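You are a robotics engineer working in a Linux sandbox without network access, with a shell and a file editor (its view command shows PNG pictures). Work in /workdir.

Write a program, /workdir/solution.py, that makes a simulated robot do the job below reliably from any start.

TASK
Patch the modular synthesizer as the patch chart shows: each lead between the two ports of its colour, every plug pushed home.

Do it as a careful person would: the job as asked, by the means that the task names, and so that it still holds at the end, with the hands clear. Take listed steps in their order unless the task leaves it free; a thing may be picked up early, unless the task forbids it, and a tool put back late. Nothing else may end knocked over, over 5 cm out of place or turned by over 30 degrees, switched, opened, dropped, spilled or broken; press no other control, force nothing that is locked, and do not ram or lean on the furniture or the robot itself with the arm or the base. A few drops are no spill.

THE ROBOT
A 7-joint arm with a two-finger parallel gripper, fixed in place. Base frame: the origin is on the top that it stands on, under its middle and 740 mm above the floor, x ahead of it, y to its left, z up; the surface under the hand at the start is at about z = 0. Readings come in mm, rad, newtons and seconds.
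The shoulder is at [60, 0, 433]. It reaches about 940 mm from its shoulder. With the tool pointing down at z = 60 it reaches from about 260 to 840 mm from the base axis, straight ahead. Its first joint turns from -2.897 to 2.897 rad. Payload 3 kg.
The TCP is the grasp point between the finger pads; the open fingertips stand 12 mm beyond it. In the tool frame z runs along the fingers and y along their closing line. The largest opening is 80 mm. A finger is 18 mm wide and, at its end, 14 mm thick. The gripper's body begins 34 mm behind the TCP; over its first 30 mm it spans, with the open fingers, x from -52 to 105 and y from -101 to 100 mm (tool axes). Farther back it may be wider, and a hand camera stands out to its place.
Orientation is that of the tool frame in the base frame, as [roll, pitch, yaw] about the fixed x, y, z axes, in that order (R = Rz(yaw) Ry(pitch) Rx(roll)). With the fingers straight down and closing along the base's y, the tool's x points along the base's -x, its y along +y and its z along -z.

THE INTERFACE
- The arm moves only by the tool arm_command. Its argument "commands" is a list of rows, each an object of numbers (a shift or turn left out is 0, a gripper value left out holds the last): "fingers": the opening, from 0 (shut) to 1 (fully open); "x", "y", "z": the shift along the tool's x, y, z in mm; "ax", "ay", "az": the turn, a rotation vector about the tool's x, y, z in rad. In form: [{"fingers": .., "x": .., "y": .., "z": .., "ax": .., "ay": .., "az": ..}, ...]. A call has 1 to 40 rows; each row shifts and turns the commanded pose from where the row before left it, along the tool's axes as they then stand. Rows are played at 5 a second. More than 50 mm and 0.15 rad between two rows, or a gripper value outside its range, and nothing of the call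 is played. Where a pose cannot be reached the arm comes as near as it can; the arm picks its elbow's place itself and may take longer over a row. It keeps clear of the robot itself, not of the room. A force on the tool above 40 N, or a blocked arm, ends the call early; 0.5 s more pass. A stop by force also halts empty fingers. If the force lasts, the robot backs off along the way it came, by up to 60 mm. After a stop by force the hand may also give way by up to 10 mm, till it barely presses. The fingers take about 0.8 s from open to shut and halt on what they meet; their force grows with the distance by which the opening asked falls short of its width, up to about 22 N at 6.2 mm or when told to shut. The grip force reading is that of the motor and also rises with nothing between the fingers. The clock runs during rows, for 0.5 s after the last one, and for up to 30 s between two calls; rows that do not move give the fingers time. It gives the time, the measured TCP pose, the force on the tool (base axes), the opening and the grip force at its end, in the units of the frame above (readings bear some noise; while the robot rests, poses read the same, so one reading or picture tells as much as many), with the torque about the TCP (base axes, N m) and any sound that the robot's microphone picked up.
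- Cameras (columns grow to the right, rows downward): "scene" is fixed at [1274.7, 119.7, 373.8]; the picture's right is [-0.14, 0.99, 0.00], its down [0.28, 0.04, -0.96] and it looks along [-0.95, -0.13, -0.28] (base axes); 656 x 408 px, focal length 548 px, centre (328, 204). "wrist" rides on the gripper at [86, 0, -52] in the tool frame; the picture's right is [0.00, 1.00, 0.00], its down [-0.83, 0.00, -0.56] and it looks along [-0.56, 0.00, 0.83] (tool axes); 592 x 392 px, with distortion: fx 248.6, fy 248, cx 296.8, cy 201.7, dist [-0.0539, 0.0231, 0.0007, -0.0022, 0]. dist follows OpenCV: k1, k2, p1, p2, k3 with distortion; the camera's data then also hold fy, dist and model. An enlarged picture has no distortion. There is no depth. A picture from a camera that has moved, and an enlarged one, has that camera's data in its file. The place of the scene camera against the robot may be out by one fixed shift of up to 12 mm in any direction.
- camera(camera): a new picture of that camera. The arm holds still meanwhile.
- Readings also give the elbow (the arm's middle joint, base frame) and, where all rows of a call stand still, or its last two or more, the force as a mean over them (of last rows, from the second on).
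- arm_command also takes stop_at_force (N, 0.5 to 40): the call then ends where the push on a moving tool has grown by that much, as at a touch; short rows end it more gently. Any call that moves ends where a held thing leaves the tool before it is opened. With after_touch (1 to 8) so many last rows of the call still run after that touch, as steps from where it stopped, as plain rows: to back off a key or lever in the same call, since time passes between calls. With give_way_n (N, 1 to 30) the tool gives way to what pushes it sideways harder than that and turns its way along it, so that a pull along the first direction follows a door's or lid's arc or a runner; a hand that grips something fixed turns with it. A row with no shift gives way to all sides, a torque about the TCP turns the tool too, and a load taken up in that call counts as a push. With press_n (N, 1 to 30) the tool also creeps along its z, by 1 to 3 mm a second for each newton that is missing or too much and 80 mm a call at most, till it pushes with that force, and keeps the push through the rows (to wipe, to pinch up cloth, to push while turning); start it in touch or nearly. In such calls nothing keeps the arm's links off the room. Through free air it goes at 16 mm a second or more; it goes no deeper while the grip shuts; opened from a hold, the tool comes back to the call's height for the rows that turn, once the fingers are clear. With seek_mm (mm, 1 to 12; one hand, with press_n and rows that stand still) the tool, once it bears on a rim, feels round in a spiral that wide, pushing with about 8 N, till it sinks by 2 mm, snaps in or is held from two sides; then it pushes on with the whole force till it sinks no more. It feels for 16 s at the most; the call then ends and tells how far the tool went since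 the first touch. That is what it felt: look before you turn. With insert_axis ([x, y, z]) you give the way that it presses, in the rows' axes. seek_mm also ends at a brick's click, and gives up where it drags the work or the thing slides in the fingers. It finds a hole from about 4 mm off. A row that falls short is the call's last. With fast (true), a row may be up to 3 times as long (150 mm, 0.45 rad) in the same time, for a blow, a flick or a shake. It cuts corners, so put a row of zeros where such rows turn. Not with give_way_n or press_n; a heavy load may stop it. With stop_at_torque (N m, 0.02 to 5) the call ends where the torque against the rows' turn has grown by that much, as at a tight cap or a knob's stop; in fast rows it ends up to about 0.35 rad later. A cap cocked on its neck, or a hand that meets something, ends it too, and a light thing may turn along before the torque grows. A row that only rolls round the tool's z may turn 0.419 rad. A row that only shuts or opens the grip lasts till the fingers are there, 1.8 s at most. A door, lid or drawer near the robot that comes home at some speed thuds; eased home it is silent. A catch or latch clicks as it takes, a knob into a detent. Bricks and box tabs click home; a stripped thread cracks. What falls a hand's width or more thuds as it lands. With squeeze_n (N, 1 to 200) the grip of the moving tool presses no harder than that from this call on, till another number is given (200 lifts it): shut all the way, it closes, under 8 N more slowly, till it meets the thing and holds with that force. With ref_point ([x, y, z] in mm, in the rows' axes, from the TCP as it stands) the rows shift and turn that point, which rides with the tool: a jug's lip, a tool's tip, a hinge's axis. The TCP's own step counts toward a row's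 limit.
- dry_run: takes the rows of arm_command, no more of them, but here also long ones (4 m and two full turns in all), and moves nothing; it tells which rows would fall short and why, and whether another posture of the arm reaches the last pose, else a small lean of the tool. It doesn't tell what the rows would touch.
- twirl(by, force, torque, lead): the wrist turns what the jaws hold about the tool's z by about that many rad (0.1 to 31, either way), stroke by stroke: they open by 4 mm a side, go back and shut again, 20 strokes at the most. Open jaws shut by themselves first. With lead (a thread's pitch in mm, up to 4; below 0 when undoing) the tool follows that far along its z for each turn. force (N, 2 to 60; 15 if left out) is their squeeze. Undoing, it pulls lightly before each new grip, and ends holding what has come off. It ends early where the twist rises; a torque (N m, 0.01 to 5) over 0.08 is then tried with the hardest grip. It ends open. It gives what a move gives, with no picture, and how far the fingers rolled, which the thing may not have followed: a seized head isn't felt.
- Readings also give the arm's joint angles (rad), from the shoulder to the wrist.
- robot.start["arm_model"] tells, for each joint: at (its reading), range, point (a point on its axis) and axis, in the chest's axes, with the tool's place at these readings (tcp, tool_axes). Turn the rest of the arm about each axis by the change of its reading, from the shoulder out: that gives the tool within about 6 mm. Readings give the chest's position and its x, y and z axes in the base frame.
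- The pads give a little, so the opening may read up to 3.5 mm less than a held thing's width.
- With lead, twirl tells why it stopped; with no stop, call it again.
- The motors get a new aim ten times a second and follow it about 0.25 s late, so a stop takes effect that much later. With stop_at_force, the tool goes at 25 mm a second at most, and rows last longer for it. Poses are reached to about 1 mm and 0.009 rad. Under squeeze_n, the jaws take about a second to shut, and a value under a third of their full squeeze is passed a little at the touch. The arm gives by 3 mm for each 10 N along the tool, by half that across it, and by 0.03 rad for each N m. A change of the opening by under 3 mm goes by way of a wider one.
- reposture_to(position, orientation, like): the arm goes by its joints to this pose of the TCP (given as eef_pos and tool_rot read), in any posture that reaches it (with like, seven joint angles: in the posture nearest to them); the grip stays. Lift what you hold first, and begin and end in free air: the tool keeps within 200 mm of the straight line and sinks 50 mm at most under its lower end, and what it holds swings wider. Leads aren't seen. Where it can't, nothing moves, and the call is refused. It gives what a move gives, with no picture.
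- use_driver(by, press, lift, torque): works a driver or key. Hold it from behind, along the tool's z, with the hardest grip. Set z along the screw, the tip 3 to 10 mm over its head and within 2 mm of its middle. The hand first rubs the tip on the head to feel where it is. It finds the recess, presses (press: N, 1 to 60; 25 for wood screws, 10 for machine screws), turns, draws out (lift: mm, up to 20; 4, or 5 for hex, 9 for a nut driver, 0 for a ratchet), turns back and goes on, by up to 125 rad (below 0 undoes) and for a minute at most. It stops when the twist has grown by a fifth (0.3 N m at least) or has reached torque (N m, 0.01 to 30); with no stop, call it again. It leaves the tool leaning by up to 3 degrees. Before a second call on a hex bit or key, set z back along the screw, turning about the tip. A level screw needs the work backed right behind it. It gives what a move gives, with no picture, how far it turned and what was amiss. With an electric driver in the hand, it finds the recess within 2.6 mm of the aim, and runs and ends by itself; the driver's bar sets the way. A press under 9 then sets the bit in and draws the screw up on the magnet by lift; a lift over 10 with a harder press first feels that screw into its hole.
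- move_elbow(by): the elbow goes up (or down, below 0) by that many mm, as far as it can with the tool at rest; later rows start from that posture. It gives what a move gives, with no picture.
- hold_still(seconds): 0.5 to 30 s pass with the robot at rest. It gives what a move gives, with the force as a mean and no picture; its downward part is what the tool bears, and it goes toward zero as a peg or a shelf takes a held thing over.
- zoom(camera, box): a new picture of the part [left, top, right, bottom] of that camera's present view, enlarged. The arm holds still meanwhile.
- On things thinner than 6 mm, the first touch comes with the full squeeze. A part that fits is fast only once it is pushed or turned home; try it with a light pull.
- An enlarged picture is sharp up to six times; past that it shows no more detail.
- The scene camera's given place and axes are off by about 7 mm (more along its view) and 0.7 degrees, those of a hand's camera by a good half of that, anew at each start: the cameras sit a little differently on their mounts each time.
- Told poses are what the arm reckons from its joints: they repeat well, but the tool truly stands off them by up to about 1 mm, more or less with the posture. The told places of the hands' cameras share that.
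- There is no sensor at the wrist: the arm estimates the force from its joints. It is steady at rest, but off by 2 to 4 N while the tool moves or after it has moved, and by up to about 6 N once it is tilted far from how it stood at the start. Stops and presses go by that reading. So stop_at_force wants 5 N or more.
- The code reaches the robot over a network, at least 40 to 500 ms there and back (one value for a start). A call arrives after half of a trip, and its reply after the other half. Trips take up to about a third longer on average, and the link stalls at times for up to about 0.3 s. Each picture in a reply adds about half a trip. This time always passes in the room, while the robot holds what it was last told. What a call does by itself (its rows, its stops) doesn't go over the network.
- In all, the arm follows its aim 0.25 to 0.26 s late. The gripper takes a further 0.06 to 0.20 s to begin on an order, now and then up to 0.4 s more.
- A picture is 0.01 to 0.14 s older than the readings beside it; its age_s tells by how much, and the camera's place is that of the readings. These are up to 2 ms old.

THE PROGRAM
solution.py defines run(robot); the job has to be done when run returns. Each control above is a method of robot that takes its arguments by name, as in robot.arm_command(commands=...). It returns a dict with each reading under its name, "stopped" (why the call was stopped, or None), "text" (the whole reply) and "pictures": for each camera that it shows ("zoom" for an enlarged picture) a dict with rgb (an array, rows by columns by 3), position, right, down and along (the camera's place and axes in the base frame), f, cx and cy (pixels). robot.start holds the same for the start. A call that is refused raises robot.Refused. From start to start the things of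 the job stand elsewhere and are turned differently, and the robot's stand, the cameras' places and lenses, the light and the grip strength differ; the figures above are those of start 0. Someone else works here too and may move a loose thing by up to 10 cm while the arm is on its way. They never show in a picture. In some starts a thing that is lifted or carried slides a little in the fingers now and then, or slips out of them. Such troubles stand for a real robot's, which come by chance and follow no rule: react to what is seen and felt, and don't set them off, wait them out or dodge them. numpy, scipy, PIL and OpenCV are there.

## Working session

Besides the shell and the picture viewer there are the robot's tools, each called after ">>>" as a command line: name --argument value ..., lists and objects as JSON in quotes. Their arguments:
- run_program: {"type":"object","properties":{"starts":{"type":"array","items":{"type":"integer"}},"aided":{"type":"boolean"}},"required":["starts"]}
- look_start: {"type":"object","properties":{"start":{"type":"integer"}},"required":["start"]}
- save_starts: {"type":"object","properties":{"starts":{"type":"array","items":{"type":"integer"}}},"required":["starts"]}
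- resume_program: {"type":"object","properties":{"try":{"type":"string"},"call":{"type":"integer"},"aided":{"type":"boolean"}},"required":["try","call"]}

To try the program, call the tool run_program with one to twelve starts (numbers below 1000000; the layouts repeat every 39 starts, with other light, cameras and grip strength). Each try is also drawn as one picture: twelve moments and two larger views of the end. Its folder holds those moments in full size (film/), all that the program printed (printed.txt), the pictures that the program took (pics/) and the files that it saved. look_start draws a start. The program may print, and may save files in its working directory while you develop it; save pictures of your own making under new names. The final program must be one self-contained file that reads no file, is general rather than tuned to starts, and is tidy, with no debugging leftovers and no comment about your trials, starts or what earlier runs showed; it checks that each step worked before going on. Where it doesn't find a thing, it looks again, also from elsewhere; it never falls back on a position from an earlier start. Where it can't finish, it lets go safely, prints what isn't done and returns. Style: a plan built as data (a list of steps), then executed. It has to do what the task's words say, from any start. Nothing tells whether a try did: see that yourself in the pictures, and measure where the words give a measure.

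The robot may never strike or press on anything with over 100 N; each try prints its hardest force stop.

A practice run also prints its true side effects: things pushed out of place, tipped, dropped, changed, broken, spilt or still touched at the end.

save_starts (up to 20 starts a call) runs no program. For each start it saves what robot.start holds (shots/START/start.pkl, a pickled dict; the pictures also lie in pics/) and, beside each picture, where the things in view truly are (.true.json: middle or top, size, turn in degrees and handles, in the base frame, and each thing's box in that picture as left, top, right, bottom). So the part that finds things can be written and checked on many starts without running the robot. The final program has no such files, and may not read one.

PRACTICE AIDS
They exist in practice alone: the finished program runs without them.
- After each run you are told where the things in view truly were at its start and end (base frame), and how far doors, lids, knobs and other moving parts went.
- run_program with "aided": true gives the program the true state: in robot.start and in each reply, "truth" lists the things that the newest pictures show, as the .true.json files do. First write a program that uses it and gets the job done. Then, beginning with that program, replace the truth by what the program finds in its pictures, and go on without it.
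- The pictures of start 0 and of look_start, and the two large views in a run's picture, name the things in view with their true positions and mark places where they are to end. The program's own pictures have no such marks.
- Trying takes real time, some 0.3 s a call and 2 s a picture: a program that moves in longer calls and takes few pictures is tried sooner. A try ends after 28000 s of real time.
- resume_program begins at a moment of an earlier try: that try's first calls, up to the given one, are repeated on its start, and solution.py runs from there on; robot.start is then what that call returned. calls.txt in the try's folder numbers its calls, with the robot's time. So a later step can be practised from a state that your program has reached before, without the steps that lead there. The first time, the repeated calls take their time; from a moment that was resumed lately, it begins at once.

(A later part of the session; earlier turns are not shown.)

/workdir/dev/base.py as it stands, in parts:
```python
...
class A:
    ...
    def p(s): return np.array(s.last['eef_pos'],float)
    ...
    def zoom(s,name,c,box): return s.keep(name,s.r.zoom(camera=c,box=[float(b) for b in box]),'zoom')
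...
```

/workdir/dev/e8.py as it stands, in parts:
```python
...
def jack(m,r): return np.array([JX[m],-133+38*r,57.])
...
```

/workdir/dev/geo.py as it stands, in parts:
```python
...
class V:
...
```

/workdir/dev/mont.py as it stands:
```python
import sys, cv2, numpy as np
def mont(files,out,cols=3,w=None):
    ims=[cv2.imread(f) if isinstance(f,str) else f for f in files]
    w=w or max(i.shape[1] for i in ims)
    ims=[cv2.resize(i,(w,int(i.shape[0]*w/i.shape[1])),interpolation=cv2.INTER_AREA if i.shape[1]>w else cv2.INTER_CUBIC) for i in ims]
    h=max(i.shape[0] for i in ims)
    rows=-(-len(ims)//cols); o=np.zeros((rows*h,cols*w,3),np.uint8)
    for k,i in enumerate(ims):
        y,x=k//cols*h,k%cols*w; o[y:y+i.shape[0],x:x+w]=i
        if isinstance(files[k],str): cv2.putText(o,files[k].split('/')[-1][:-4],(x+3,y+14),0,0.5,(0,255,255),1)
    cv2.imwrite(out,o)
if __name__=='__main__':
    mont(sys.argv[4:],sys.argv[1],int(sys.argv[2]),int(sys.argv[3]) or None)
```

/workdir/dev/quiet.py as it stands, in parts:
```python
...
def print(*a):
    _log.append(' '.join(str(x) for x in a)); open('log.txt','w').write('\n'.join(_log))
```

>>> run_program --starts '[0,39,78,117,156,195,234,273,312,351,390,429]' --aided true

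```text
start 0: the program crashed; ended at 36 s after 22 calls; force stops 0; side effects: none; picture: runs/012_start0/film.png
truly, at the start (base frame, mm): red patch lead middle [451.0, 52.0, 14.0]; red plug middle [473.0, -29.0, 17.0], turned 180.0 degrees; red plug middle [429.0, -29.0, 17.0], turned -180.0 degrees; yellow patch lead middle [715.0, 51.0, 14.0]; yellow plug middle [737.0, -29.0, 17.0], turned 180.0 degrees; yellow plug middle [693.0, -29.0, 17.0], turned -180.0 degrees; green patch lead middle [363.0, 52.0, 14.0]; green plug middle [385.0, -29.0, 17.0], turned 180.0 degrees; green plug middle [341.0, -29.0, 17.0], turned -180.0 degrees; blue patch lead middle [627.0, 51.0, 14.0]; blue plug middle [649.0, -29.0, 17.0], turned 180.0 degrees; blue plug middle [605.0, -29.0, 17.0], turned -180.0 degrees; orange patch lead middle [275.0, 51.0, 14.0]; orange plug middle [297.0, -29.0, 17.0], turned 180.0 degrees; orange plug middle [253.0, -29.0, 17.0], turned -180.0 degrees; purple patch lead middle [539.0, 51.0, 14.0]
truly, at the end (base frame, mm): red patch lead middle [451.0, 52.0, 14.0]; red plug middle [473.0, -29.0, 17.0], turned 180.0 degrees; red plug middle [429.0, -29.0, 17.0], turned -180.0 degrees; yellow patch lead middle [715.0, 51.0, 14.0]; yellow plug middle [737.0, -29.0, 17.0], turned 180.0 degrees; yellow plug middle [693.0, -29.0, 17.0], turned -180.0 degrees; green patch lead middle [363.0, 52.0, 14.0]; green plug middle [385.0, -29.0, 17.0], turned 180.0 degrees; green plug middle [341.0, -29.0, 17.0], turned -180.0 degrees; blue patch lead middle [627.0, 51.0, 14.0]; blue plug middle [649.0, -29.0, 17.0], turned 180.0 degrees; blue plug middle [605.0, -29.0, 17.0], turned -180.0 degrees; orange patch lead middle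 [275.0, 51.0, 14.0]; orange plug middle [297.0, -29.0, 17.0], turned 180.0 degrees; orange plug middle [253.0, -29.0, 17.0], turned -180.0 degrees; purple patch lead middle [470.0, -56.0, 88.0]
Traceback (most recent call last):
  File "solution.py", line 87, in run
    T=things(a); B=[t for t in T if t['name']==col+' plug' and t['tilt']>20][0]; c=np.array(B['centre'],float)
                   ~~~~~~~~~~~~~~~~~~~~~~~~~~~~~~~~~~~~~~~~~~~~~~~~~~~~~~~~~^^^
IndexError: list index out of range

start 39: the program crashed; ended at 38 s after 22 calls; force stops 0; side effects: none; picture: runs/012_start39/film.png
truly, at the start (base frame, mm): red patch lead middle [451.0, 52.0, 14.0]; red plug middle [473.0, -29.0, 17.0], turned 180.0 degrees; red plug middle [429.0, -29.0, 17.0], turned -180.0 degrees; yellow patch lead middle [715.0, 51.0, 14.0]; yellow plug middle [737.0, -29.0, 17.0], turned 180.0 degrees; yellow plug middle [693.0, -29.0, 17.0], turned -180.0 degrees; green patch lead middle [363.0, 52.0, 14.0]; green plug middle [385.0, -29.0, 17.0], turned 180.0 degrees; green plug middle [341.0, -29.0, 17.0], turned -180.0 degrees; blue patch lead middle [627.0, 51.0, 14.0]; blue plug middle [649.0, -29.0, 17.0], turned 180.0 degrees; blue plug middle [605.0, -29.0, 17.0], turned -180.0 degrees; orange patch lead middle [275.0, 51.0, 14.0]; orange plug middle [297.0, -29.0, 17.0], turned 180.0 degrees; orange plug middle [253.0, -29.0, 17.0], turned -180.0 degrees; purple patch lead middle [539.0, 51.0, 14.0]
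truly, at the end (base frame, mm): red patch lead middle [451.0, 52.0, 14.0]; red plug middle [473.0, -29.0, 17.0], turned 180.0 degrees; red plug middle [429.0, -29.0, 17.0], turned -180.0 degrees; yellow patch lead middle [715.0, 51.0, 14.0]; yellow plug middle [737.0, -29.0, 17.0], turned 180.0 degrees; yellow plug middle [693.0, -29.0, 17.0], turned -180.0 degrees; green patch lead middle [364.0, 52.0, 14.0]; green plug middle [385.0, -29.0, 17.0], turned 180.0 degrees; green plug middle [341.0, -29.0, 17.0], turned 180.0 degrees; blue patch lead middle [627.0, 51.0, 14.0]; blue plug middle [649.0, -29.0, 17.0], turned 180.0 degrees; blue plug middle [605.0, -29.0, 17.0], turned -180.0 degrees; orange patch lead middle [427.0, -57.0, 101.0]; orange plug middle [394.0, 23.0, 25.0], turned -135.0 degrees; orange plug middle [413.0, -133.0, 68.0], turned -179.0 degrees; purple patch lead middle [539.0, 51.0, 14.0]
Traceback (most recent call last):
  File "solution.py", line 92, in run
    a.go(p+[0,0,70],R,fingers=0.35); a.go(p,R,step=15); snap(a,'b0',JA); a.cam('b1'); a.truth(col); a.fingers(0)
    ~~~~^^^^^^^^^^^^^^^^^^^^^^^^^^^
  File "solution.py", line 36, in go
    rows=s.rows(p,R,step,turn,fingers=fingers)
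  File "solution.py", line 20, in rows
    p0=s.p if p0 is None else p0; R0=s.R if R0 is None else R0
       ^^^
  File "solution.py", line 16, in p
    def p(s): return np.array(s.last['eef_pos'],float)
                              ~~~~~~^^^^^^^^^^^
KeyError: 'eef_pos'

start 78: the program crashed; ended at 36 s after 22 calls; force stops 0; side effects: none; picture: runs/012_start78/film.png
truly, at the start (base frame, mm): red patch lead middle [451.0, 52.0, 14.0]; red plug middle [473.0, -29.0, 17.0], turned 180.0 degrees; red plug middle [429.0, -29.0, 17.0], turned -180.0 degrees; yellow patch lead middle [715.0, 51.0, 14.0]; yellow plug middle [737.0, -29.0, 17.0], turned 180.0 degrees; yellow plug middle [693.0, -29.0, 17.0], turned -180.0 degrees; green patch lead middle [363.0, 52.0, 14.0]; green plug middle [385.0, -29.0, 17.0], turned 180.0 degrees; green plug middle [341.0, -29.0, 17.0], turned -180.0 degrees; blue patch lead middle [627.0, 51.0, 14.0]; blue plug middle [649.0, -29.0, 17.0], turned 180.0 degrees; blue plug middle [605.0, -29.0, 17.0], turned -180.0 degrees; orange patch lead middle [275.0, 51.0, 14.0]; orange plug middle [297.0, -29.0, 17.0], turned 180.0 degrees; orange plug middle [253.0, -29.0, 17.0], turned -180.0 degrees; purple patch lead middle [539.0, 51.0, 14.0]
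truly, at the end (base frame, mm): red patch lead middle [451.0, 52.0, 14.0]; red plug middle [473.0, -29.0, 17.0], turned 180.0 degrees; red plug middle [429.0, -29.0, 17.0], turned -180.0 degrees; yellow patch lead middle [715.0, 51.0, 14.0]; yellow plug middle [737.0, -29.0, 17.0], turned 180.0 degrees; yellow plug middle [693.0, -29.0, 17.0], turned -180.0 degrees; green patch lead middle [363.0, 52.0, 14.0]; green plug middle [385.0, -29.0, 17.0], turned 180.0 degrees; green plug middle [341.0, -29.0, 17.0], turned -180.0 degrees; blue patch lead middle [524.0, -55.0, 85.0]; blue plug middle [592.0, 24.0, 21.0], turned -42.0 degrees; blue plug middle [522.0, -133.0, 68.0], turned -179.0 degrees; orange patch lead middle [275.0, 51.0, 14.0]; orange plug middle [297.0, -29.0, 17.0], turned 180.0 degrees; orange plug middle [253.0, -29.0, 17.0], turned -180.0 degrees; purple patch lead middle [539.0, 51.0, 14.0]
Traceback (most recent call last):
  File "solution.py", line 92, in run
    a.go(p+[0,0,70],R,fingers=0.35); a.go(p,R,step=15); snap(a,'b0',JA); a.cam('b1'); a.truth(col); a.fingers(0)
    ~~~~^^^^^^^^^^^^^^^^^^^^^^^^^^^
  File "solution.py", line 36, in go
    rows=s.rows(p,R,step,turn,fingers=fingers)
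  File "solution.py", line 20, in rows
    p0=s.p if p0 is None else p0; R0=s.R if R0 is None else R0
       ^^^
  File "solution.py", line 16, in p
    def p(s): return np.array(s.last['eef_pos'],float)
                              ~~~~~~^^^^^^^^^^^
KeyError: 'eef_pos'

start 117: the program crashed; ended at 35 s after 22 calls; force stops 0; side effects: none; picture: runs/012_start117/film.png
truly, at the start (base frame, mm): red patch lead middle [451.0, 52.0, 14.0]; red plug middle [473.0, -29.0, 17.0], turned 180.0 degrees; red plug middle [429.0, -29.0, 17.0], turned -180.0 degrees; yellow patch lead middle [715.0, 51.0, 14.0]; yellow plug middle [737.0, -29.0, 17.0], turned 180.0 degrees; yellow plug middle [693.0, -29.0, 17.0], turned -180.0 degrees; green patch lead middle [363.0, 52.0, 14.0]; green plug middle [385.0, -29.0, 17.0], turned 180.0 degrees; green plug middle [341.0, -29.0, 17.0], turned -180.0 degrees; blue patch lead middle [627.0, 51.0, 14.0]; blue plug middle [649.0, -29.0, 17.0], turned 180.0 degrees; blue plug middle [605.0, -29.0, 17.0], turned -180.0 degrees; orange patch lead middle [275.0, 51.0, 14.0]; orange plug middle [297.0, -29.0, 17.0], turned 180.0 degrees; orange plug middle [253.0, -29.0, 17.0], turned -180.0 degrees; purple patch lead middle [539.0, 51.0, 14.0]
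truly, at the end (base frame, mm): red patch lead middle [451.0, 52.0, 14.0]; red plug middle [473.0, -29.0, 17.0], turned 180.0 degrees; red plug middle [429.0, -29.0, 17.0], turned -180.0 degrees; yellow patch lead middle [580.0, -56.0, 92.0]; yellow plug middle [649.0, 16.0, 24.0], turned -49.0 degrees; yellow plug middle [578.0, -133.0, 68.0], turned -179.0 degrees; green patch lead middle [363.0, 52.0, 14.0]; green plug middle [385.0, -29.0, 17.0], turned 180.0 degrees; green plug middle [341.0, -29.0, 17.0], turned -180.0 degrees; blue patch lead middle [627.0, 51.0, 14.0]; blue plug middle [649.0, -29.0, 16.0], turned -180.0 degrees; blue plug middle [605.0, -29.0, 17.0], turned -180.0 degrees; orange patch lead middle [275.0, 51.0, 14.0]; orange plug middle [297.0, -29.0, 17.0], turned 180.0 degrees; orange plug middle [253.0, -29.0, 17.0], turned -180.0 degrees; purple patch lead middle [539.0, 51.0, 14.0]
Traceback (most recent call last):
  File "solution.py", line 92, in run
    a.go(p+[0,0,70],R,fingers=0.35); a.go(p,R,step=15); snap(a,'b0',JA); a.cam('b1'); a.truth(col); a.fingers(0)
    ~~~~^^^^^^^^^^^^^^^^^^^^^^^^^^^
  File "solution.py", line 36, in go
    rows=s.rows(p,R,step,turn,fingers=fingers)
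  File "solution.py", line 20, in rows
    p0=s.p if p0 is None else p0; R0=s.R if R0 is None else R0
       ^^^
  File "solution.py", line 16, in p
    def p(s): return np.array(s.last['eef_pos'],float)
                              ~~~~~~^^^^^^^^^^^
KeyError: 'eef_pos'

start 156: the program crashed; ended at 35 s after 22 calls; force stops 0; side effects: none; picture: runs/012_start156/film.png
truly, at the start (base frame, mm): red patch lead middle [451.0, 52.0, 14.0]; red plug middle [473.0, -29.0, 17.0], turned 180.0 degrees; red plug middle [429.0, -29.0, 17.0], turned -180.0 degrees; yellow patch lead middle [715.0, 51.0, 14.0]; yellow plug middle [737.0, -29.0, 17.0], turned 180.0 degrees; yellow plug middle [693.0, -29.0, 17.0], turned -180.0 degrees; green patch lead middle [363.0, 52.0, 14.0]; green plug middle [385.0, -29.0, 17.0], turned 180.0 degrees; green plug middle [341.0, -29.0, 17.0], turned -180.0 degrees; blue patch lead middle [627.0, 51.0, 14.0]; blue plug middle [649.0, -29.0, 17.0], turned 180.0 degrees; blue plug middle [605.0, -29.0, 17.0], turned -180.0 degrees; orange patch lead middle [275.0, 51.0, 14.0]; orange plug middle [297.0, -29.0, 17.0], turned 180.0 degrees; orange plug middle [253.0, -29.0, 17.0], turned -180.0 degrees; purple patch lead middle [539.0, 51.0, 14.0]
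truly, at the end (base frame, mm): red patch lead middle [452.0, 52.0, 14.0]; red plug middle [473.0, -29.0, 17.0], turned 180.0 degrees; red plug middle [429.0, -29.0, 17.0], turned 179.0 degrees; yellow patch lead middle [715.0, 51.0, 14.0]; yellow plug middle [737.0, -29.0, 17.0], turned 180.0 degrees; yellow plug middle [693.0, -29.0, 17.0], turned -180.0 degrees; green patch lead middle [617.0, -49.0, 101.0]; green plug middle [604.0, 51.0, 26.0], turned -47.0 degrees; green plug middle [633.0, -133.0, 68.0], turned 178.0 degrees; blue patch lead middle [627.0, 51.0, 14.0]; blue plug middle [649.0, -29.0, 17.0], turned 180.0 degrees; blue plug middle [605.0, -29.0, 17.0], turned -180.0 degrees; orange patch lead middle [275.0, 51.0, 14.0]; orange plug middle [297.0, -29.0, 17.0], turned 180.0 degrees; orange plug middle [253.0, -29.0, 17.0], turned -180.0 degrees; purple patch lead middle [539.0, 51.0, 14.0]
Traceback (most recent call last):
  File "solution.py", line 92, in run
    a.go(p+[0,0,70],R,fingers=0.35); a.go(p,R,step=15); snap(a,'b0',JA); a.cam('b1'); a.truth(col); a.fingers(0)
    ~~~~^^^^^^^^^^^^^^^^^^^^^^^^^^^
  File "solution.py", line 36, in go
    rows=s.rows(p,R,step,turn,fingers=fingers)
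  File "solution.py", line 20, in rows
    p0=s.p if p0 is None else p0; R0=s.R if R0 is None else R0
       ^^^
  File "solution.py", line 16, in p
    def p(s): return np.array(s.last['eef_pos'],float)
                              ~~~~~~^^^^^^^^^^^
KeyError: 'eef_pos'

start 195: the program crashed; ended at 39 s after 22 calls; force stops 0; side effects: none; picture: runs/012_start195/film.png
truly, at the start (base frame, mm): red patch lead middle [451.0, 52.0, 14.0]; red plug middle [473.0, -29.0, 17.0], turned 180.0 degrees; red plug middle [429.0, -29.0, 17.0], turned -180.0 degrees; yellow patch lead middle [715.0, 51.0, 14.0]; yellow plug middle [737.0, -29.0, 17.0], turned 180.0 degrees; yellow plug middle [693.0, -29.0, 17.0], turned -180.0 degrees; green patch lead middle [363.0, 52.0, 14.0]; green plug middle [385.0, -29.0, 17.0], turned 180.0 degrees; green plug middle [341.0, -29.0, 17.0], turned -180.0 degrees; blue patch lead middle [627.0, 51.0, 14.0]; blue plug middle [649.0, -29.0, 17.0], turned 180.0 degrees; blue plug middle [605.0, -29.0, 17.0], turned -180.0 degrees; orange patch lead middle [275.0, 51.0, 14.0]; orange plug middle [297.0, -29.0, 17.0], turned 180.0 degrees; orange plug middle [253.0, -29.0, 17.0], turned -180.0 degrees; purple patch lead middle [539.0, 51.0, 14.0]
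truly, at the end (base frame, mm): red patch lead middle [641.0, -13.0, 99.0]; red plug middle [615.0, 79.0, 23.0], turned -131.0 degrees; red plug middle [633.0, -95.0, 68.0], turned -178.0 degrees; yellow patch lead middle [715.0, 51.0, 14.0]; yellow plug middle [737.0, -29.0, 17.0], turned 180.0 degrees; yellow plug middle [693.0, -29.0, 17.0], turned -180.0 degrees; green patch lead middle [363.0, 52.0, 14.0]; green plug middle [385.0, -29.0, 17.0], turned 180.0 degrees; green plug middle [341.0, -29.0, 17.0], turned -180.0 degrees; blue patch lead middle [627.0, 51.0, 14.0]; blue plug middle [649.0, -29.0, 17.0], turned 180.0 degrees; blue plug middle [605.0, -29.0, 17.0], turned -180.0 degrees; orange patch lead middle [275.0, 51.0, 14.0]; orange plug middle [297.0, -29.0, 17.0], turned 180.0 degrees; orange plug middle [253.0, -29.0, 17.0], turned -180.0 degrees; purple patch lead middle [539.0, 51.0, 14.0]
Traceback (most recent call last):
  File "solution.py", line 92, in run
    a.go(p+[0,0,70],R,fingers=0.35); a.go(p,R,step=15); snap(a,'b0',JA); a.cam('b1'); a.truth(col); a.fingers(0)
    ~~~~^^^^^^^^^^^^^^^^^^^^^^^^^^^
  File "solution.py", line 36, in go
    rows=s.rows(p,R,step,turn,fingers=fingers)
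  File "solution.py", line 20, in rows
    p0=s.p if p0 is None else p0; R0=s.R if R0 is None else R0
       ^^^
  File "solution.py", line 16, in p
    def p(s): return np.array(s.last['eef_pos'],float)
                              ~~~~~~^^^^^^^^^^^
KeyError: 'eef_pos'

start 234: the program crashed; ended at 40 s after 22 calls; force stops 0; side effects: none; picture: runs/012_start234/film.png
truly, at the start (base frame, mm): red patch lead middle [451.0, 52.0, 14.0]; red plug middle [473.0, -29.0, 17.0], turned 180.0 degrees; red plug middle [429.0, -29.0, 17.0], turned -180.0 degrees; yellow patch lead middle [715.0, 51.0, 14.0]; yellow plug middle [737.0, -29.0, 17.0], turned 180.0 degrees; yellow plug middle [693.0, -29.0, 17.0], turned -180.0 degrees; green patch lead middle [363.0, 52.0, 14.0]; green plug middle [385.0, -29.0, 17.0], turned 180.0 degrees; green plug middle [341.0, -29.0, 17.0], turned -180.0 degrees; blue patch lead middle [627.0, 51.0, 14.0]; blue plug middle [649.0, -29.0, 17.0], turned 180.0 degrees; blue plug middle [605.0, -29.0, 17.0], turned -180.0 degrees; orange patch lead middle [275.0, 51.0, 14.0]; orange plug middle [297.0, -29.0, 17.0], turned 180.0 degrees; orange plug middle [253.0, -29.0, 17.0], turned -180.0 degrees; purple patch lead middle [539.0, 51.0, 14.0]
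truly, at the end (base frame, mm): red patch lead middle [451.0, 52.0, 14.0]; red plug middle [473.0, -29.0, 17.0], turned -180.0 degrees; red plug middle [429.0, -29.0, 17.0], turned -180.0 degrees; yellow patch lead middle [715.0, 51.0, 14.0]; yellow plug middle [737.0, -29.0, 17.0], turned 180.0 degrees; yellow plug middle [693.0, -29.0, 17.0], turned -180.0 degrees; green patch lead middle [363.0, 52.0, 14.0]; green plug middle [385.0, -29.0, 17.0], turned 180.0 degrees; green plug middle [341.0, -29.0, 17.0], turned -180.0 degrees; blue patch lead middle [627.0, 51.0, 14.0]; blue plug middle [649.0, -29.0, 17.0], turned 180.0 degrees; blue plug middle [605.0, -29.0, 17.0], turned -180.0 degrees; orange patch lead middle [275.0, 51.0, 14.0]; orange plug middle [297.0, -29.0, 17.0], turned 180.0 degrees; orange plug middle [253.0, -29.0, 17.0], turned -180.0 degrees; purple patch lead middle [447.0, -63.0, 99.0]
Traceback (most recent call last):
  File "solution.py", line 87, in run
    T=things(a); B=[t for t in T if t['name']==col+' plug' and t['tilt']>20][0]; c=np.array(B['centre'],float)
                   ~~~~~~~~~~~~~~~~~~~~~~~~~~~~~~~~~~~~~~~~~~~~~~~~~~~~~~~~~^^^
IndexError: list index out of range

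start 273: the program crashed; ended at 33 s after 22 calls; force stops 0; side effects: none; picture: runs/012_start273/film.png
truly, at the start (base frame, mm): red patch lead middle [451.0, 52.0, 14.0]; red plug middle [473.0, -29.0, 17.0], turned 180.0 degrees; red plug middle [429.0, -29.0, 17.0], turned -180.0 degrees; yellow patch lead middle [715.0, 51.0, 14.0]; yellow plug middle [737.0, -29.0, 17.0], turned 180.0 degrees; yellow plug middle [693.0, -29.0, 17.0], turned -180.0 degrees; green patch lead middle [363.0, 52.0, 14.0]; green plug middle [385.0, -29.0, 17.0], turned 180.0 degrees; green plug middle [341.0, -29.0, 17.0], turned -180.0 degrees; blue patch lead middle [627.0, 51.0, 14.0]; blue plug middle [649.0, -29.0, 17.0], turned 180.0 degrees; blue plug middle [605.0, -29.0, 17.0], turned -180.0 degrees; orange patch lead middle [275.0, 51.0, 14.0]; orange plug middle [297.0, -29.0, 17.0], turned 180.0 degrees; orange plug middle [253.0, -29.0, 17.0], turned -180.0 degrees; purple patch lead middle [539.0, 51.0, 14.0]
truly, at the end (base frame, mm): red patch lead middle [451.0, 52.0, 14.0]; red plug middle [473.0, -29.0, 17.0], turned 180.0 degrees; red plug middle [429.0, -29.0, 17.0], turned -180.0 degrees; yellow patch lead middle [715.0, 51.0, 14.0]; yellow plug middle [737.0, -29.0, 17.0], turned 180.0 degrees; yellow plug middle [693.0, -29.0, 17.0], turned -180.0 degrees; green patch lead middle [363.0, 52.0, 14.0]; green plug middle [385.0, -29.0, 17.0], turned 180.0 degrees; green plug middle [341.0, -29.0, 17.0], turned 180.0 degrees; blue patch lead middle [627.0, 51.0, 14.0]; blue plug middle [649.0, -29.0, 17.0], turned 180.0 degrees; blue plug middle [605.0, -29.0, 17.0], turned -180.0 degrees; orange patch lead middle [409.0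, -54.0, 93.0]; orange plug middle [412.0, -133.0, 72.0], turned -179.0 degrees; orange plug middle [341.0, 19.0, 24.0], turned 51.0 degrees; purple patch lead middle [539.0, 51.0, 14.0]
Traceback (most recent call last):
  File "solution.py", line 92, in run
    a.go(p+[0,0,70],R,fingers=0.35); a.go(p,R,step=15); snap(a,'b0',JA); a.cam('b1'); a.truth(col); a.fingers(0)
    ~~~~^^^^^^^^^^^^^^^^^^^^^^^^^^^
  File "solution.py", line 36, in go
    rows=s.rows(p,R,step,turn,fingers=fingers)
  File "solution.py", line 20, in rows
    p0=s.p if p0 is None else p0; R0=s.R if R0 is None else R0
       ^^^
  File "solution.py", line 16, in p
    def p(s): return np.array(s.last['eef_pos'],float)
                              ~~~~~~^^^^^^^^^^^
KeyError: 'eef_pos'

start 312: the program crashed; ended at 38 s after 22 calls; force stops 0; side effects: none; picture: runs/012_start312/film.png
truly, at the start (base frame, mm): red patch lead middle [451.0, 52.0, 14.0]; red plug middle [473.0, -29.0, 17.0], turned 180.0 degrees; red plug middle [429.0, -29.0, 17.0], turned -180.0 degrees; yellow patch lead middle [715.0, 52.0, 14.0]; yellow plug middle [737.0, -29.0, 17.0], turned 180.0 degrees; yellow plug middle [693.0, -29.0, 17.0], turned -180.0 degrees; green patch lead middle [363.0, 52.0, 14.0]; green plug middle [385.0, -29.0, 17.0], turned 180.0 degrees; green plug middle [341.0, -29.0, 17.0], turned -180.0 degrees; blue patch lead middle [627.0, 52.0, 14.0]; blue plug middle [649.0, -29.0, 17.0], turned 180.0 degrees; blue plug middle [605.0, -29.0, 17.0], turned -180.0 degrees; orange patch lead middle [275.0, 52.0, 14.0]; orange plug middle [297.0, -29.0, 17.0], turned 180.0 degrees; orange plug middle [253.0, -29.0, 17.0], turned -180.0 degrees; purple patch lead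 middle [539.0, 52.0, 14.0]
truly, at the end (base frame, mm): red patch lead middle [451.0, 52.0, 14.0]; red plug middle [473.0, -29.0, 17.0], turned 180.0 degrees; red plug middle [429.0, -29.0, 17.0], turned -180.0 degrees; yellow patch lead middle [715.0, 52.0, 14.0]; yellow plug middle [737.0, -29.0, 17.0], turned 180.0 degrees; yellow plug middle [693.0, -29.0, 17.0], turned -180.0 degrees; green patch lead middle [363.0, 52.0, 14.0]; green plug middle [385.0, -29.0, 17.0], turned 180.0 degrees; green plug middle [341.0, -29.0, 17.0], turned -180.0 degrees; blue patch lead middle [520.0, -52.0, 101.0]; blue plug middle [522.0, -133.0, 68.0], turned -178.0 degrees; blue plug middle [556.0, 32.0, 25.0], turned 121.0 degrees; orange patch lead middle [275.0, 52.0, 14.0]; orange plug middle [297.0, -29.0, 17.0], turned 180.0 degrees; orange plug middle [253.0, -29.0, 17.0], turned -180.0 degrees; purple patch lead middle [539.0, 51.0, 14.0]
Traceback (most recent call last):
  File "solution.py", line 92, in run
    a.go(p+[0,0,70],R,fingers=0.35); a.go(p,R,step=15); snap(a,'b0',JA); a.cam('b1'); a.truth(col); a.fingers(0)
    ~~~~^^^^^^^^^^^^^^^^^^^^^^^^^^^
  File "solution.py", line 36, in go
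    rows=s.rows(p,R,step,turn,fingers=fingers)
  File "solution.py", line 20, in rows
    p0=s.p if p0 is None else p0; R0=s.R if R0 is None else R0
       ^^^
  File "solution.py", line 16, in p
    def p(s): return np.array(s.last['eef_pos'],float)
                              ~~~~~~^^^^^^^^^^^
KeyError: 'eef_pos'

start 351: the program crashed; ended at 35 s after 22 calls; force stops 0; side effects: none; picture: runs/012_start351/film.png
truly, at the start (base frame, mm): red patch lead middle [451.0, 52.0, 14.0]; red plug middle [473.0, -29.0, 17.0], turned 180.0 degrees; red plug middle [429.0, -29.0, 17.0], turned -180.0 degrees; yellow patch lead middle [715.0, 51.0, 14.0]; yellow plug middle [737.0, -29.0, 17.0], turned 180.0 degrees; yellow plug middle [693.0, -29.0, 17.0], turned -180.0 degrees; green patch lead middle [363.0, 52.0, 14.0]; green plug middle [385.0, -29.0, 17.0], turned 180.0 degrees; green plug middle [341.0, -29.0, 17.0], turned -180.0 degrees; blue patch lead middle [627.0, 51.0, 14.0]; blue plug middle [649.0, -29.0, 17.0], turned 180.0 degrees; blue plug middle [605.0, -29.0, 17.0], turned -180.0 degrees; orange patch lead middle [275.0, 51.0, 14.0]; orange plug middle [297.0, -29.0, 17.0], turned 180.0 degrees; orange plug middle [253.0, -29.0, 17.0], turned -180.0 degrees; purple patch lead middle [539.0, 51.0, 14.0]
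truly, at the end (base frame, mm): red patch lead middle [451.0, 52.0, 14.0]; red plug middle [473.0, -29.0, 17.0], turned 180.0 degrees; red plug middle [429.0, -29.0, 17.0], turned -180.0 degrees; yellow patch lead middle [563.0, -55.0, 98.0]; yellow plug middle [577.0, -133.0, 68.0], turned 180.0 degrees; yellow plug middle [580.0, 35.0, 22.0], turned 137.0 degrees; green patch lead middle [363.0, 52.0, 14.0]; green plug middle [385.0, -29.0, 17.0], turned 180.0 degrees; green plug middle [341.0, -29.0, 17.0], turned -180.0 degrees; blue patch lead middle [627.0, 51.0, 14.0]; blue plug middle [649.0, -29.0, 17.0], turned 180.0 degrees; blue plug middle [605.0, -29.0, 17.0], turned -180.0 degrees; orange patch lead middle [275.0, 51.0, 14.0]; orange plug middle [297.0, -29.0, 17.0], turned 180.0 degrees; orange plug middle [253.0, -29.0, 17.0], turned -180.0 degrees; purple patch lead middle [539.0, 51.0, 14.0]
Traceback (most recent call last):
  File "solution.py", line 92, in run
    a.go(p+[0,0,70],R,fingers=0.35); a.go(p,R,step=15); snap(a,'b0',JA); a.cam('b1'); a.truth(col); a.fingers(0)
    ~~~~^^^^^^^^^^^^^^^^^^^^^^^^^^^
  File "solution.py", line 36, in go
    rows=s.rows(p,R,step,turn,fingers=fingers)
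  File "solution.py", line 20, in rows
    p0=s.p if p0 is None else p0; R0=s.R if R0 is None else R0
       ^^^
  File "solution.py", line 16, in p
    def p(s): return np.array(s.last['eef_pos'],float)
                              ~~~~~~^^^^^^^^^^^
KeyError: 'eef_pos'

start 390: the program crashed; ended at 38 s after 22 calls; force stops 0; side effects: none; picture: runs/012_start390/film.png
truly, at the start (base frame, mm): red patch lead middle [451.0, 52.0, 14.0]; red plug middle [473.0, -29.0, 17.0], turned 180.0 degrees; red plug middle [429.0, -29.0, 17.0], turned -180.0 degrees; yellow patch lead middle [715.0, 51.0, 14.0]; yellow plug middle [737.0, -29.0, 17.0], turned 180.0 degrees; yellow plug middle [693.0, -29.0, 17.0], turned -180.0 degrees; green patch lead middle [363.0, 52.0, 14.0]; green plug middle [385.0, -29.0, 17.0], turned 180.0 degrees; green plug middle [341.0, -29.0, 17.0], turned -180.0 degrees; blue patch lead middle [627.0, 51.0, 14.0]; blue plug middle [649.0, -29.0, 17.0], turned 180.0 degrees; blue plug middle [605.0, -29.0, 17.0], turned -180.0 degrees; orange patch lead middle [275.0, 51.0, 14.0]; orange plug middle [297.0, -29.0, 17.0], turned 180.0 degrees; orange plug middle [253.0, -29.0, 17.0], turned -180.0 degrees; purple patch lead middle [539.0, 51.0, 14.0]
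truly, at the end (base frame, mm): red patch lead middle [451.0, 52.0, 14.0]; red plug middle [473.0, -29.0, 17.0], turned 180.0 degrees; red plug middle [429.0, -29.0, 17.0], turned -180.0 degrees; yellow patch lead middle [715.0, 51.0, 14.0]; yellow plug middle [737.0, -29.0, 17.0], turned 180.0 degrees; yellow plug middle [693.0, -29.0, 17.0], turned -180.0 degrees; green patch lead middle [627.0, -55.0, 86.0]; green plug middle [633.0, -133.0, 68.0], turned -176.0 degrees; green plug middle [559.0, 25.0, 21.0], turned 42.0 degrees; blue patch lead middle [627.0, 51.0, 14.0]; blue plug middle [649.0, -29.0, 17.0], turned 180.0 degrees; blue plug middle [605.0, -29.0, 17.0], turned -180.0 degrees; orange patch lead middle [275.0, 51.0, 14.0]; orange plug middle [297.0, -29.0, 17.0], turned 180.0 degrees; orange plug middle [253.0, -29.0, 17.0], turned -180.0 degrees; purple patch lead middle [539.0, 51.0, 14.0]
Traceback (most recent call last):
  File "solution.py", line 92, in run
    a.go(p+[0,0,70],R,fingers=0.35); a.go(p,R,step=15); snap(a,'b0',JA); a.cam('b1'); a.truth(col); a.fingers(0)
    ~~~~^^^^^^^^^^^^^^^^^^^^^^^^^^^
  File "solution.py", line 36, in go
    rows=s.rows(p,R,step,turn,fingers=fingers)
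  File "solution.py", line 20, in rows
    p0=s.p if p0 is None else p0; R0=s.R if R0 is None else R0
       ^^^
  File "solution.py", line 16, in p
    def p(s): return np.array(s.last['eef_pos'],float)
                              ~~~~~~^^^^^^^^^^^
KeyError: 'eef_pos'

start 429: the program crashed; ended at 33 s after 22 calls; force stops 0; side effects: none; picture: runs/012_start429/film.png
truly, at the start (base frame, mm): red patch lead middle [451.0, 52.0, 14.0]; red plug middle [473.0, -29.0, 17.0], turned 180.0 degrees; red plug middle [429.0, -29.0, 17.0], turned -180.0 degrees; yellow patch lead middle [715.0, 51.0, 14.0]; yellow plug middle [737.0, -29.0, 17.0], turned 180.0 degrees; yellow plug middle [693.0, -29.0, 17.0], turned -180.0 degrees; green patch lead middle [363.0, 52.0, 14.0]; green plug middle [385.0, -29.0, 17.0], turned 180.0 degrees; green plug middle [341.0, -29.0, 17.0], turned -180.0 degrees; blue patch lead middle [627.0, 51.0, 14.0]; blue plug middle [649.0, -29.0, 17.0], turned 180.0 degrees; blue plug middle [605.0, -29.0, 17.0], turned -180.0 degrees; orange patch lead middle [275.0, 51.0, 14.0]; orange plug middle [297.0, -29.0, 17.0], turned 180.0 degrees; orange plug middle [253.0, -29.0, 17.0], turned -180.0 degrees; purple patch lead middle [539.0, 51.0, 14.0]
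truly, at the end (base frame, mm): red patch lead middle [635.0, -19.0, 81.0]; red plug middle [633.0, -95.0, 68.0], turned -176.0 degrees; red plug middle [563.0, 56.0, 20.0], turned 46.0 degrees; yellow patch lead middle [715.0, 51.0, 14.0]; yellow plug middle [737.0, -29.0, 17.0], turned 180.0 degrees; yellow plug middle [693.0, -29.0, 17.0], turned -180.0 degrees; green patch lead middle [363.0, 52.0, 14.0]; green plug middle [385.0, -29.0, 17.0], turned 180.0 degrees; green plug middle [341.0, -29.0, 17.0], turned -180.0 degrees; blue patch lead middle [627.0, 51.0, 14.0]; blue plug middle [649.0, -29.0, 17.0], turned 180.0 degrees; blue plug middle [605.0, -29.0, 17.0], turned -180.0 degrees; orange patch lead middle [275.0, 51.0, 14.0]; orange plug middle [297.0, -29.0, 17.0], turned 180.0 degrees; orange plug middle [253.0, -29.0, 17.0], turned -180.0 degrees; purple patch lead middle [539.0, 51.0, 14.0]
Traceback (most recent call last):
  File "solution.py", line 92, in run
    a.go(p+[0,0,70],R,fingers=0.35); a.go(p,R,step=15); snap(a,'b0',JA); a.cam('b1'); a.truth(col); a.fingers(0)
    ~~~~^^^^^^^^^^^^^^^^^^^^^^^^^^^
  File "solution.py", line 36, in go
    rows=s.rows(p,R,step,turn,fingers=fingers)
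  File "solution.py", line 20, in rows
    p0=s.p if p0 is None else p0; R0=s.R if R0 is None else R0
       ^^^
  File "solution.py", line 16, in p
    def p(s): return np.array(s.last['eef_pos'],float)
                              ~~~~~~^^^^^^^^^^^
KeyError: 'eef_pos'
```

```bash
cd /workdir; ls runs | tail -12; for s in 0 39 78 117 156 195 234 273 312 351 390 429; do grep -hE '^(VAR|SEEK|B |TIME)' runs/*_start$s/log.txt | cut -c1-40,70-130 | tr '\n' '|'; echo; done
```

```text
012_start0
012_start117
012_start156
012_start195
012_start234
012_start273
012_start312
012_start351
012_start39
012_start390
012_start429
012_start78
VAR 0 purple 0|SEEK stopped in row 3: it sank and bearsides; the commanded pose is now the measured one 1 [  0.4  -1|
VAR 1 orange 0|SEEK stopped in row 3: it sank and bearsides; the commanded pose is now the measured one 1 [  0.4  -0|B [394.  23.  25.] [-0.63  0.78  0.  ]|
VAR 2 blue 0|SEEK stopped in row 3: it sank and bearsides; the commanded pose is now the measured one 1 [ -0.2  -1|B [592.  24.  21.] [0.71 0.71 0.  ]|
VAR 3 yellow 0|SEEK stopped in row 3: it sank and bearsides; the commanded pose is now the measured one 1 [  0.5  -0|B [649.  16.  24.] [0.73 0.68 0.  ]|
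VAR 4 green 0|SEEK stopped in row 3: it sank and bearsides; the commanded pose is now the measured one 1 [ -0.3  -0|B [604.  51.  26.] [-0.36  0.93  0.  ]|
VAR 5 red 0|SEEK stopped in row 3: it sank and bearsides; the commanded pose is now the measured one 1 [ -0.6  -0|B [615.  79.  23.] [-0.49  0.87  0.  ]|
VAR 6 purple 1|SEEK stopped in row 3: it sank and bearsides; the commanded pose is now the measured one 1 [  0.7  -0|
VAR 7 orange 1|SEEK stopped in row 3: it sank and bearsides; the commanded pose is now the measured one 0 [  0.2   1|B [341.  19.  24.] [-0.71  0.71  0.  ]|
VAR 8 blue 1|SEEK stopped in row 3: it sank and bearsides; the commanded pose is now the measured one 1 [ -0.6   0|B [556.  32.  25.] [0.65 0.76 0.  ]|
VAR 9 yellow 1|SEEK stopped in row 3: it sank and bearsides; the commanded pose is now the measured one 1 [ -0.4  -0|B [580.  35.  22.] [0.43 0.9  0.  ]|
VAR 10 green 1|SEEK stopped in row 3: it sank and bearsides; the commanded pose is now the measured one 1 [  0.6  -1|B [559.  25.  21.] [-0.66  0.75  0.  ]|
VAR 11 red 1|SEEK stopped in row 3: it sank and bearsides; the commanded pose is now the measured one 1 [ -0.3  -1|B [563.  56.  20.] [-0.79  0.61  0.  ]|
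```

```bash
cd /workdir; F=""; for s in 0 39 78 117 156 195 234 273 312 351 390 429; do cp runs/012_start$s/a2.png view/a2_$s.png; F="$F view/a2_$s.png"; done; python3 dev/mont.py view/m.png 4 480 $F
```

```text
(no output)
```

View /workdir/view/m.png

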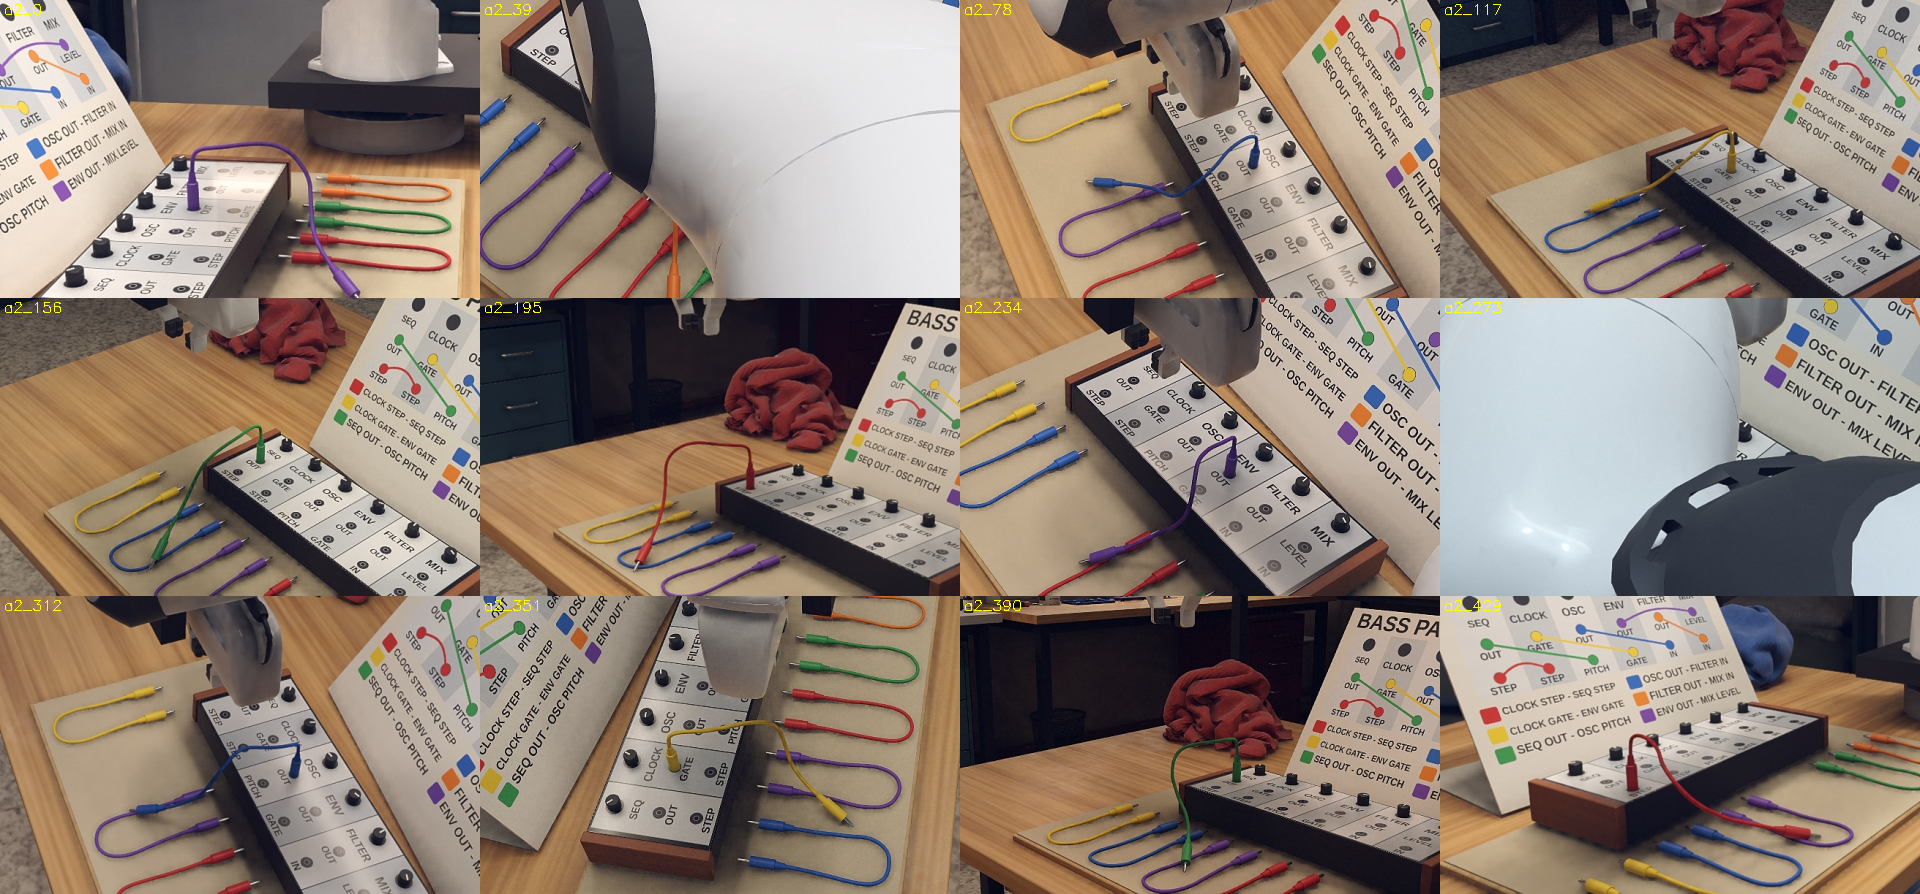

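```bash
cd /workdir
cat > dev/t3.py <<'EOF'
import json,glob,cv2,numpy as np,collections
S=collections.defaultdict(list)
for f in glob.glob('shots/*/pics/000_wrist.true.json'):
    im=cv2.imread(f.replace('.true.json','.png')); hsv=cv2.cvtColor(im.astype(np.float32)/255,cv2.COLOR_BGR2HSV); 
    for t in json.load(open(f))['things']:
        if 'box' in t and 'plug' in t['name']:
            l,tp,r,b=t['box']
            if l<5 or tp<5 or r>585 or b>270 or min(r-l,b-tp)<8: continue
            cx,cy=(l+r)//2,(tp+b)//2; p=hsv[cy-3:cy+4,cx-3:cx+4].reshape(-1,3); p=p[np.argsort(-p[:,1])[:12]]
            h=np.median((p[:,0]+30)%360-30); 
            if np.median(p[:,1])>0.4: S[t['name']].append((h,np.median(p[:,1]),np.median(p[:,2])))
for k,v in S.items(): print(k,len(v),np.round(np.percentile(v,[0,5,50,95,100],axis=0).T,2).tolist())
for f,pts in (('runs/006_start0/v4.png',dict(wood=(60,80),mat=(90,200),cheek=(118,150),purple=(281,262))),):
    im=cv2.imread(f); hsv=cv2.cvtColor(im.astype(np.float32)/255,cv2.COLOR_BGR2HSV)
    for k,(x,y) in pts.items(): print(k,hsv[y,x])
EOF
python3 dev/t3.py; for s in 0 39 78 117 156 195 234 273 312 351 390 429; do awk 'NR==14||NR==15{printf "%s ", $2}' runs/012_start$s/calls.txt; echo -n "| "; done
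python3 - <<'EOF'
import sys; sys.path.insert(0,'/workdir/dev')
from geo import *
v=V('/workdir/runs/004_start0/plugz'); im=v.rgb.astype(float)
red=(im[...,0]-im[...,1])/(im[...,0]+10)
d=(np.array([473,-29,16.5])-v.c)@v.C[:,2]; print(d, v.K[0,0], 'px/mm',v.K[0,0]/d)
m=red>0.5
xs=np.nonzero(m.sum(0)>3)[0]; s=v.K[0,0]/d
print([(round((x-xs[0])/s,1),round(m[:,x].sum()/s,1)) for x in range(xs[0],xs[-1],8)])
EOF
```

```text
red plug 72 [[-4.34, -2.66, 1.0, 3.75, 4.92], [0.66, 0.68, 0.72, 0.75, 0.77], [0.45, 0.48, 0.62, 0.78, 0.89]]
yellow plug 19 [[42.11, 42.37, 44.45, 47.82, 48.86], [0.66, 0.67, 0.72, 0.76, 0.76], [0.66, 0.67, 0.71, 0.9, 0.92]]
green plug 50 [[112.26, 115.5, 127.65, 134.9, 141.06], [0.41, 0.47, 0.51, 0.56, 0.58], [0.33, 0.41, 0.5, 0.58, 0.67]]
blue plug 24 [[217.57, 217.74, 219.33, 221.01, 221.76], [0.57, 0.57, 0.6, 0.68, 0.74], [0.45, 0.46, 0.53, 0.71, 0.74]]
orange plug 14 [[16.69, 18.27, 22.91, 25.51, 25.69], [0.74, 0.75, 0.77, 0.8, 0.81], [0.62, 0.67, 0.75, 0.87, 0.9]]
purple plug 1 [[258.83, 258.83, 258.83, 258.83, 258.83], [0.58, 0.58, 0.58, 0.58, 0.58], [0.39, 0.39, 0.39, 0.39, 0.39]]
wood [29.516125    0.52542365  0.9254902 ]
mat [33.134315    0.28389826  0.9254902 ]
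cheek [18.918913    0.5634517   0.77254903]
purple [280.4651      0.4623655   0.7294118]
24.6 29.2 | 25.4 31.2 | 23.9 29.1 | 23.9 28.8 | 23.8 28.5 | 26.8 31.6 | 27.0 32.2 | 23.5 26.8 | 25.3 30.6 | 23.7 28.5 | 25.2 29.9 | 22.8 27.6 | 190.53981122781084 1465.4 px/mm 7.690781210273987
[(np.float64(0.0), np.float64(7.8)), (np.float64(1.0), np.float64(10.8)), (np.float64(2.1), np.float64(10.8)), (np.float64(3.1), np.float64(10.8)), (np.float64(4.2), np.float64(10.8)), (np.float64(5.2), np.float64(10.8)), (np.float64(6.2), np.float64(10.8)), (np.float64(7.3), np.float64(10.9)), (np.float64(8.3), np.float64(10.9)), (np.float64(9.4), np.float64(10.8)), (np.float64(10.4), np.float64(10.8)), (np.float64(11.4), np.float64(10.8)), (np.float64(12.5), np.float64(10.8)), (np.float64(13.5), np.float64(10.8)), (np.float64(14.6), np.float64(10.8)), (np.float64(15.6), np.float64(10.8)), (np.float64(16.6), np.float64(10.8)), (np.float64(17.7), np.float64(10.8)), (np.float64(18.7), np.float64(10.9)), (np.float64(19.8), np.float64(10.9)), (np.float64(20.8), np.float64(10.8)), (np.float64(21.8), np.float64(10.8)), (np.float64(22.9), np.float64(10.9)), (np.float64(23.9), np.float64(10.8)), (np.float64(25.0), np.float64(10.7)), (np.float64(26.0), np.float64(9.2)), (np.float64(27.0), np.float64(7.5)), (np.float64(28.1), np.float64(7.3)), (np.float64(29.1), np.float64(7.0)), (np.float64(30.2), np.float64(6.8)), (np.float64(31.2), np.float64(6.6)), (np.float64(32.2), np.float64(6.4)), (np.float64(33.3), np.float64(6.1)), (np.float64(34.3), np.float64(5.9)), (np.float64(35.4), np.float64(5.6)), (np.float64(36.4), np.float64(4.0)), (np.float64(37.4), np.float64(4.0)), (np.float64(38.5), np.float64(3.9)), (np.float64(39.5), np.float64(3.9)), (np.float64(40.6), np.float64(3.9)), (np.float64(41.6), np.float64(3.9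)), (np.float64(42.6), np.float64(3.9)), (np.float64(43.7), np.float64(3.9)), (np.float64(44.7), np.float64(3.9)), (np.float64(45.8), np.float64(3.9))]
```

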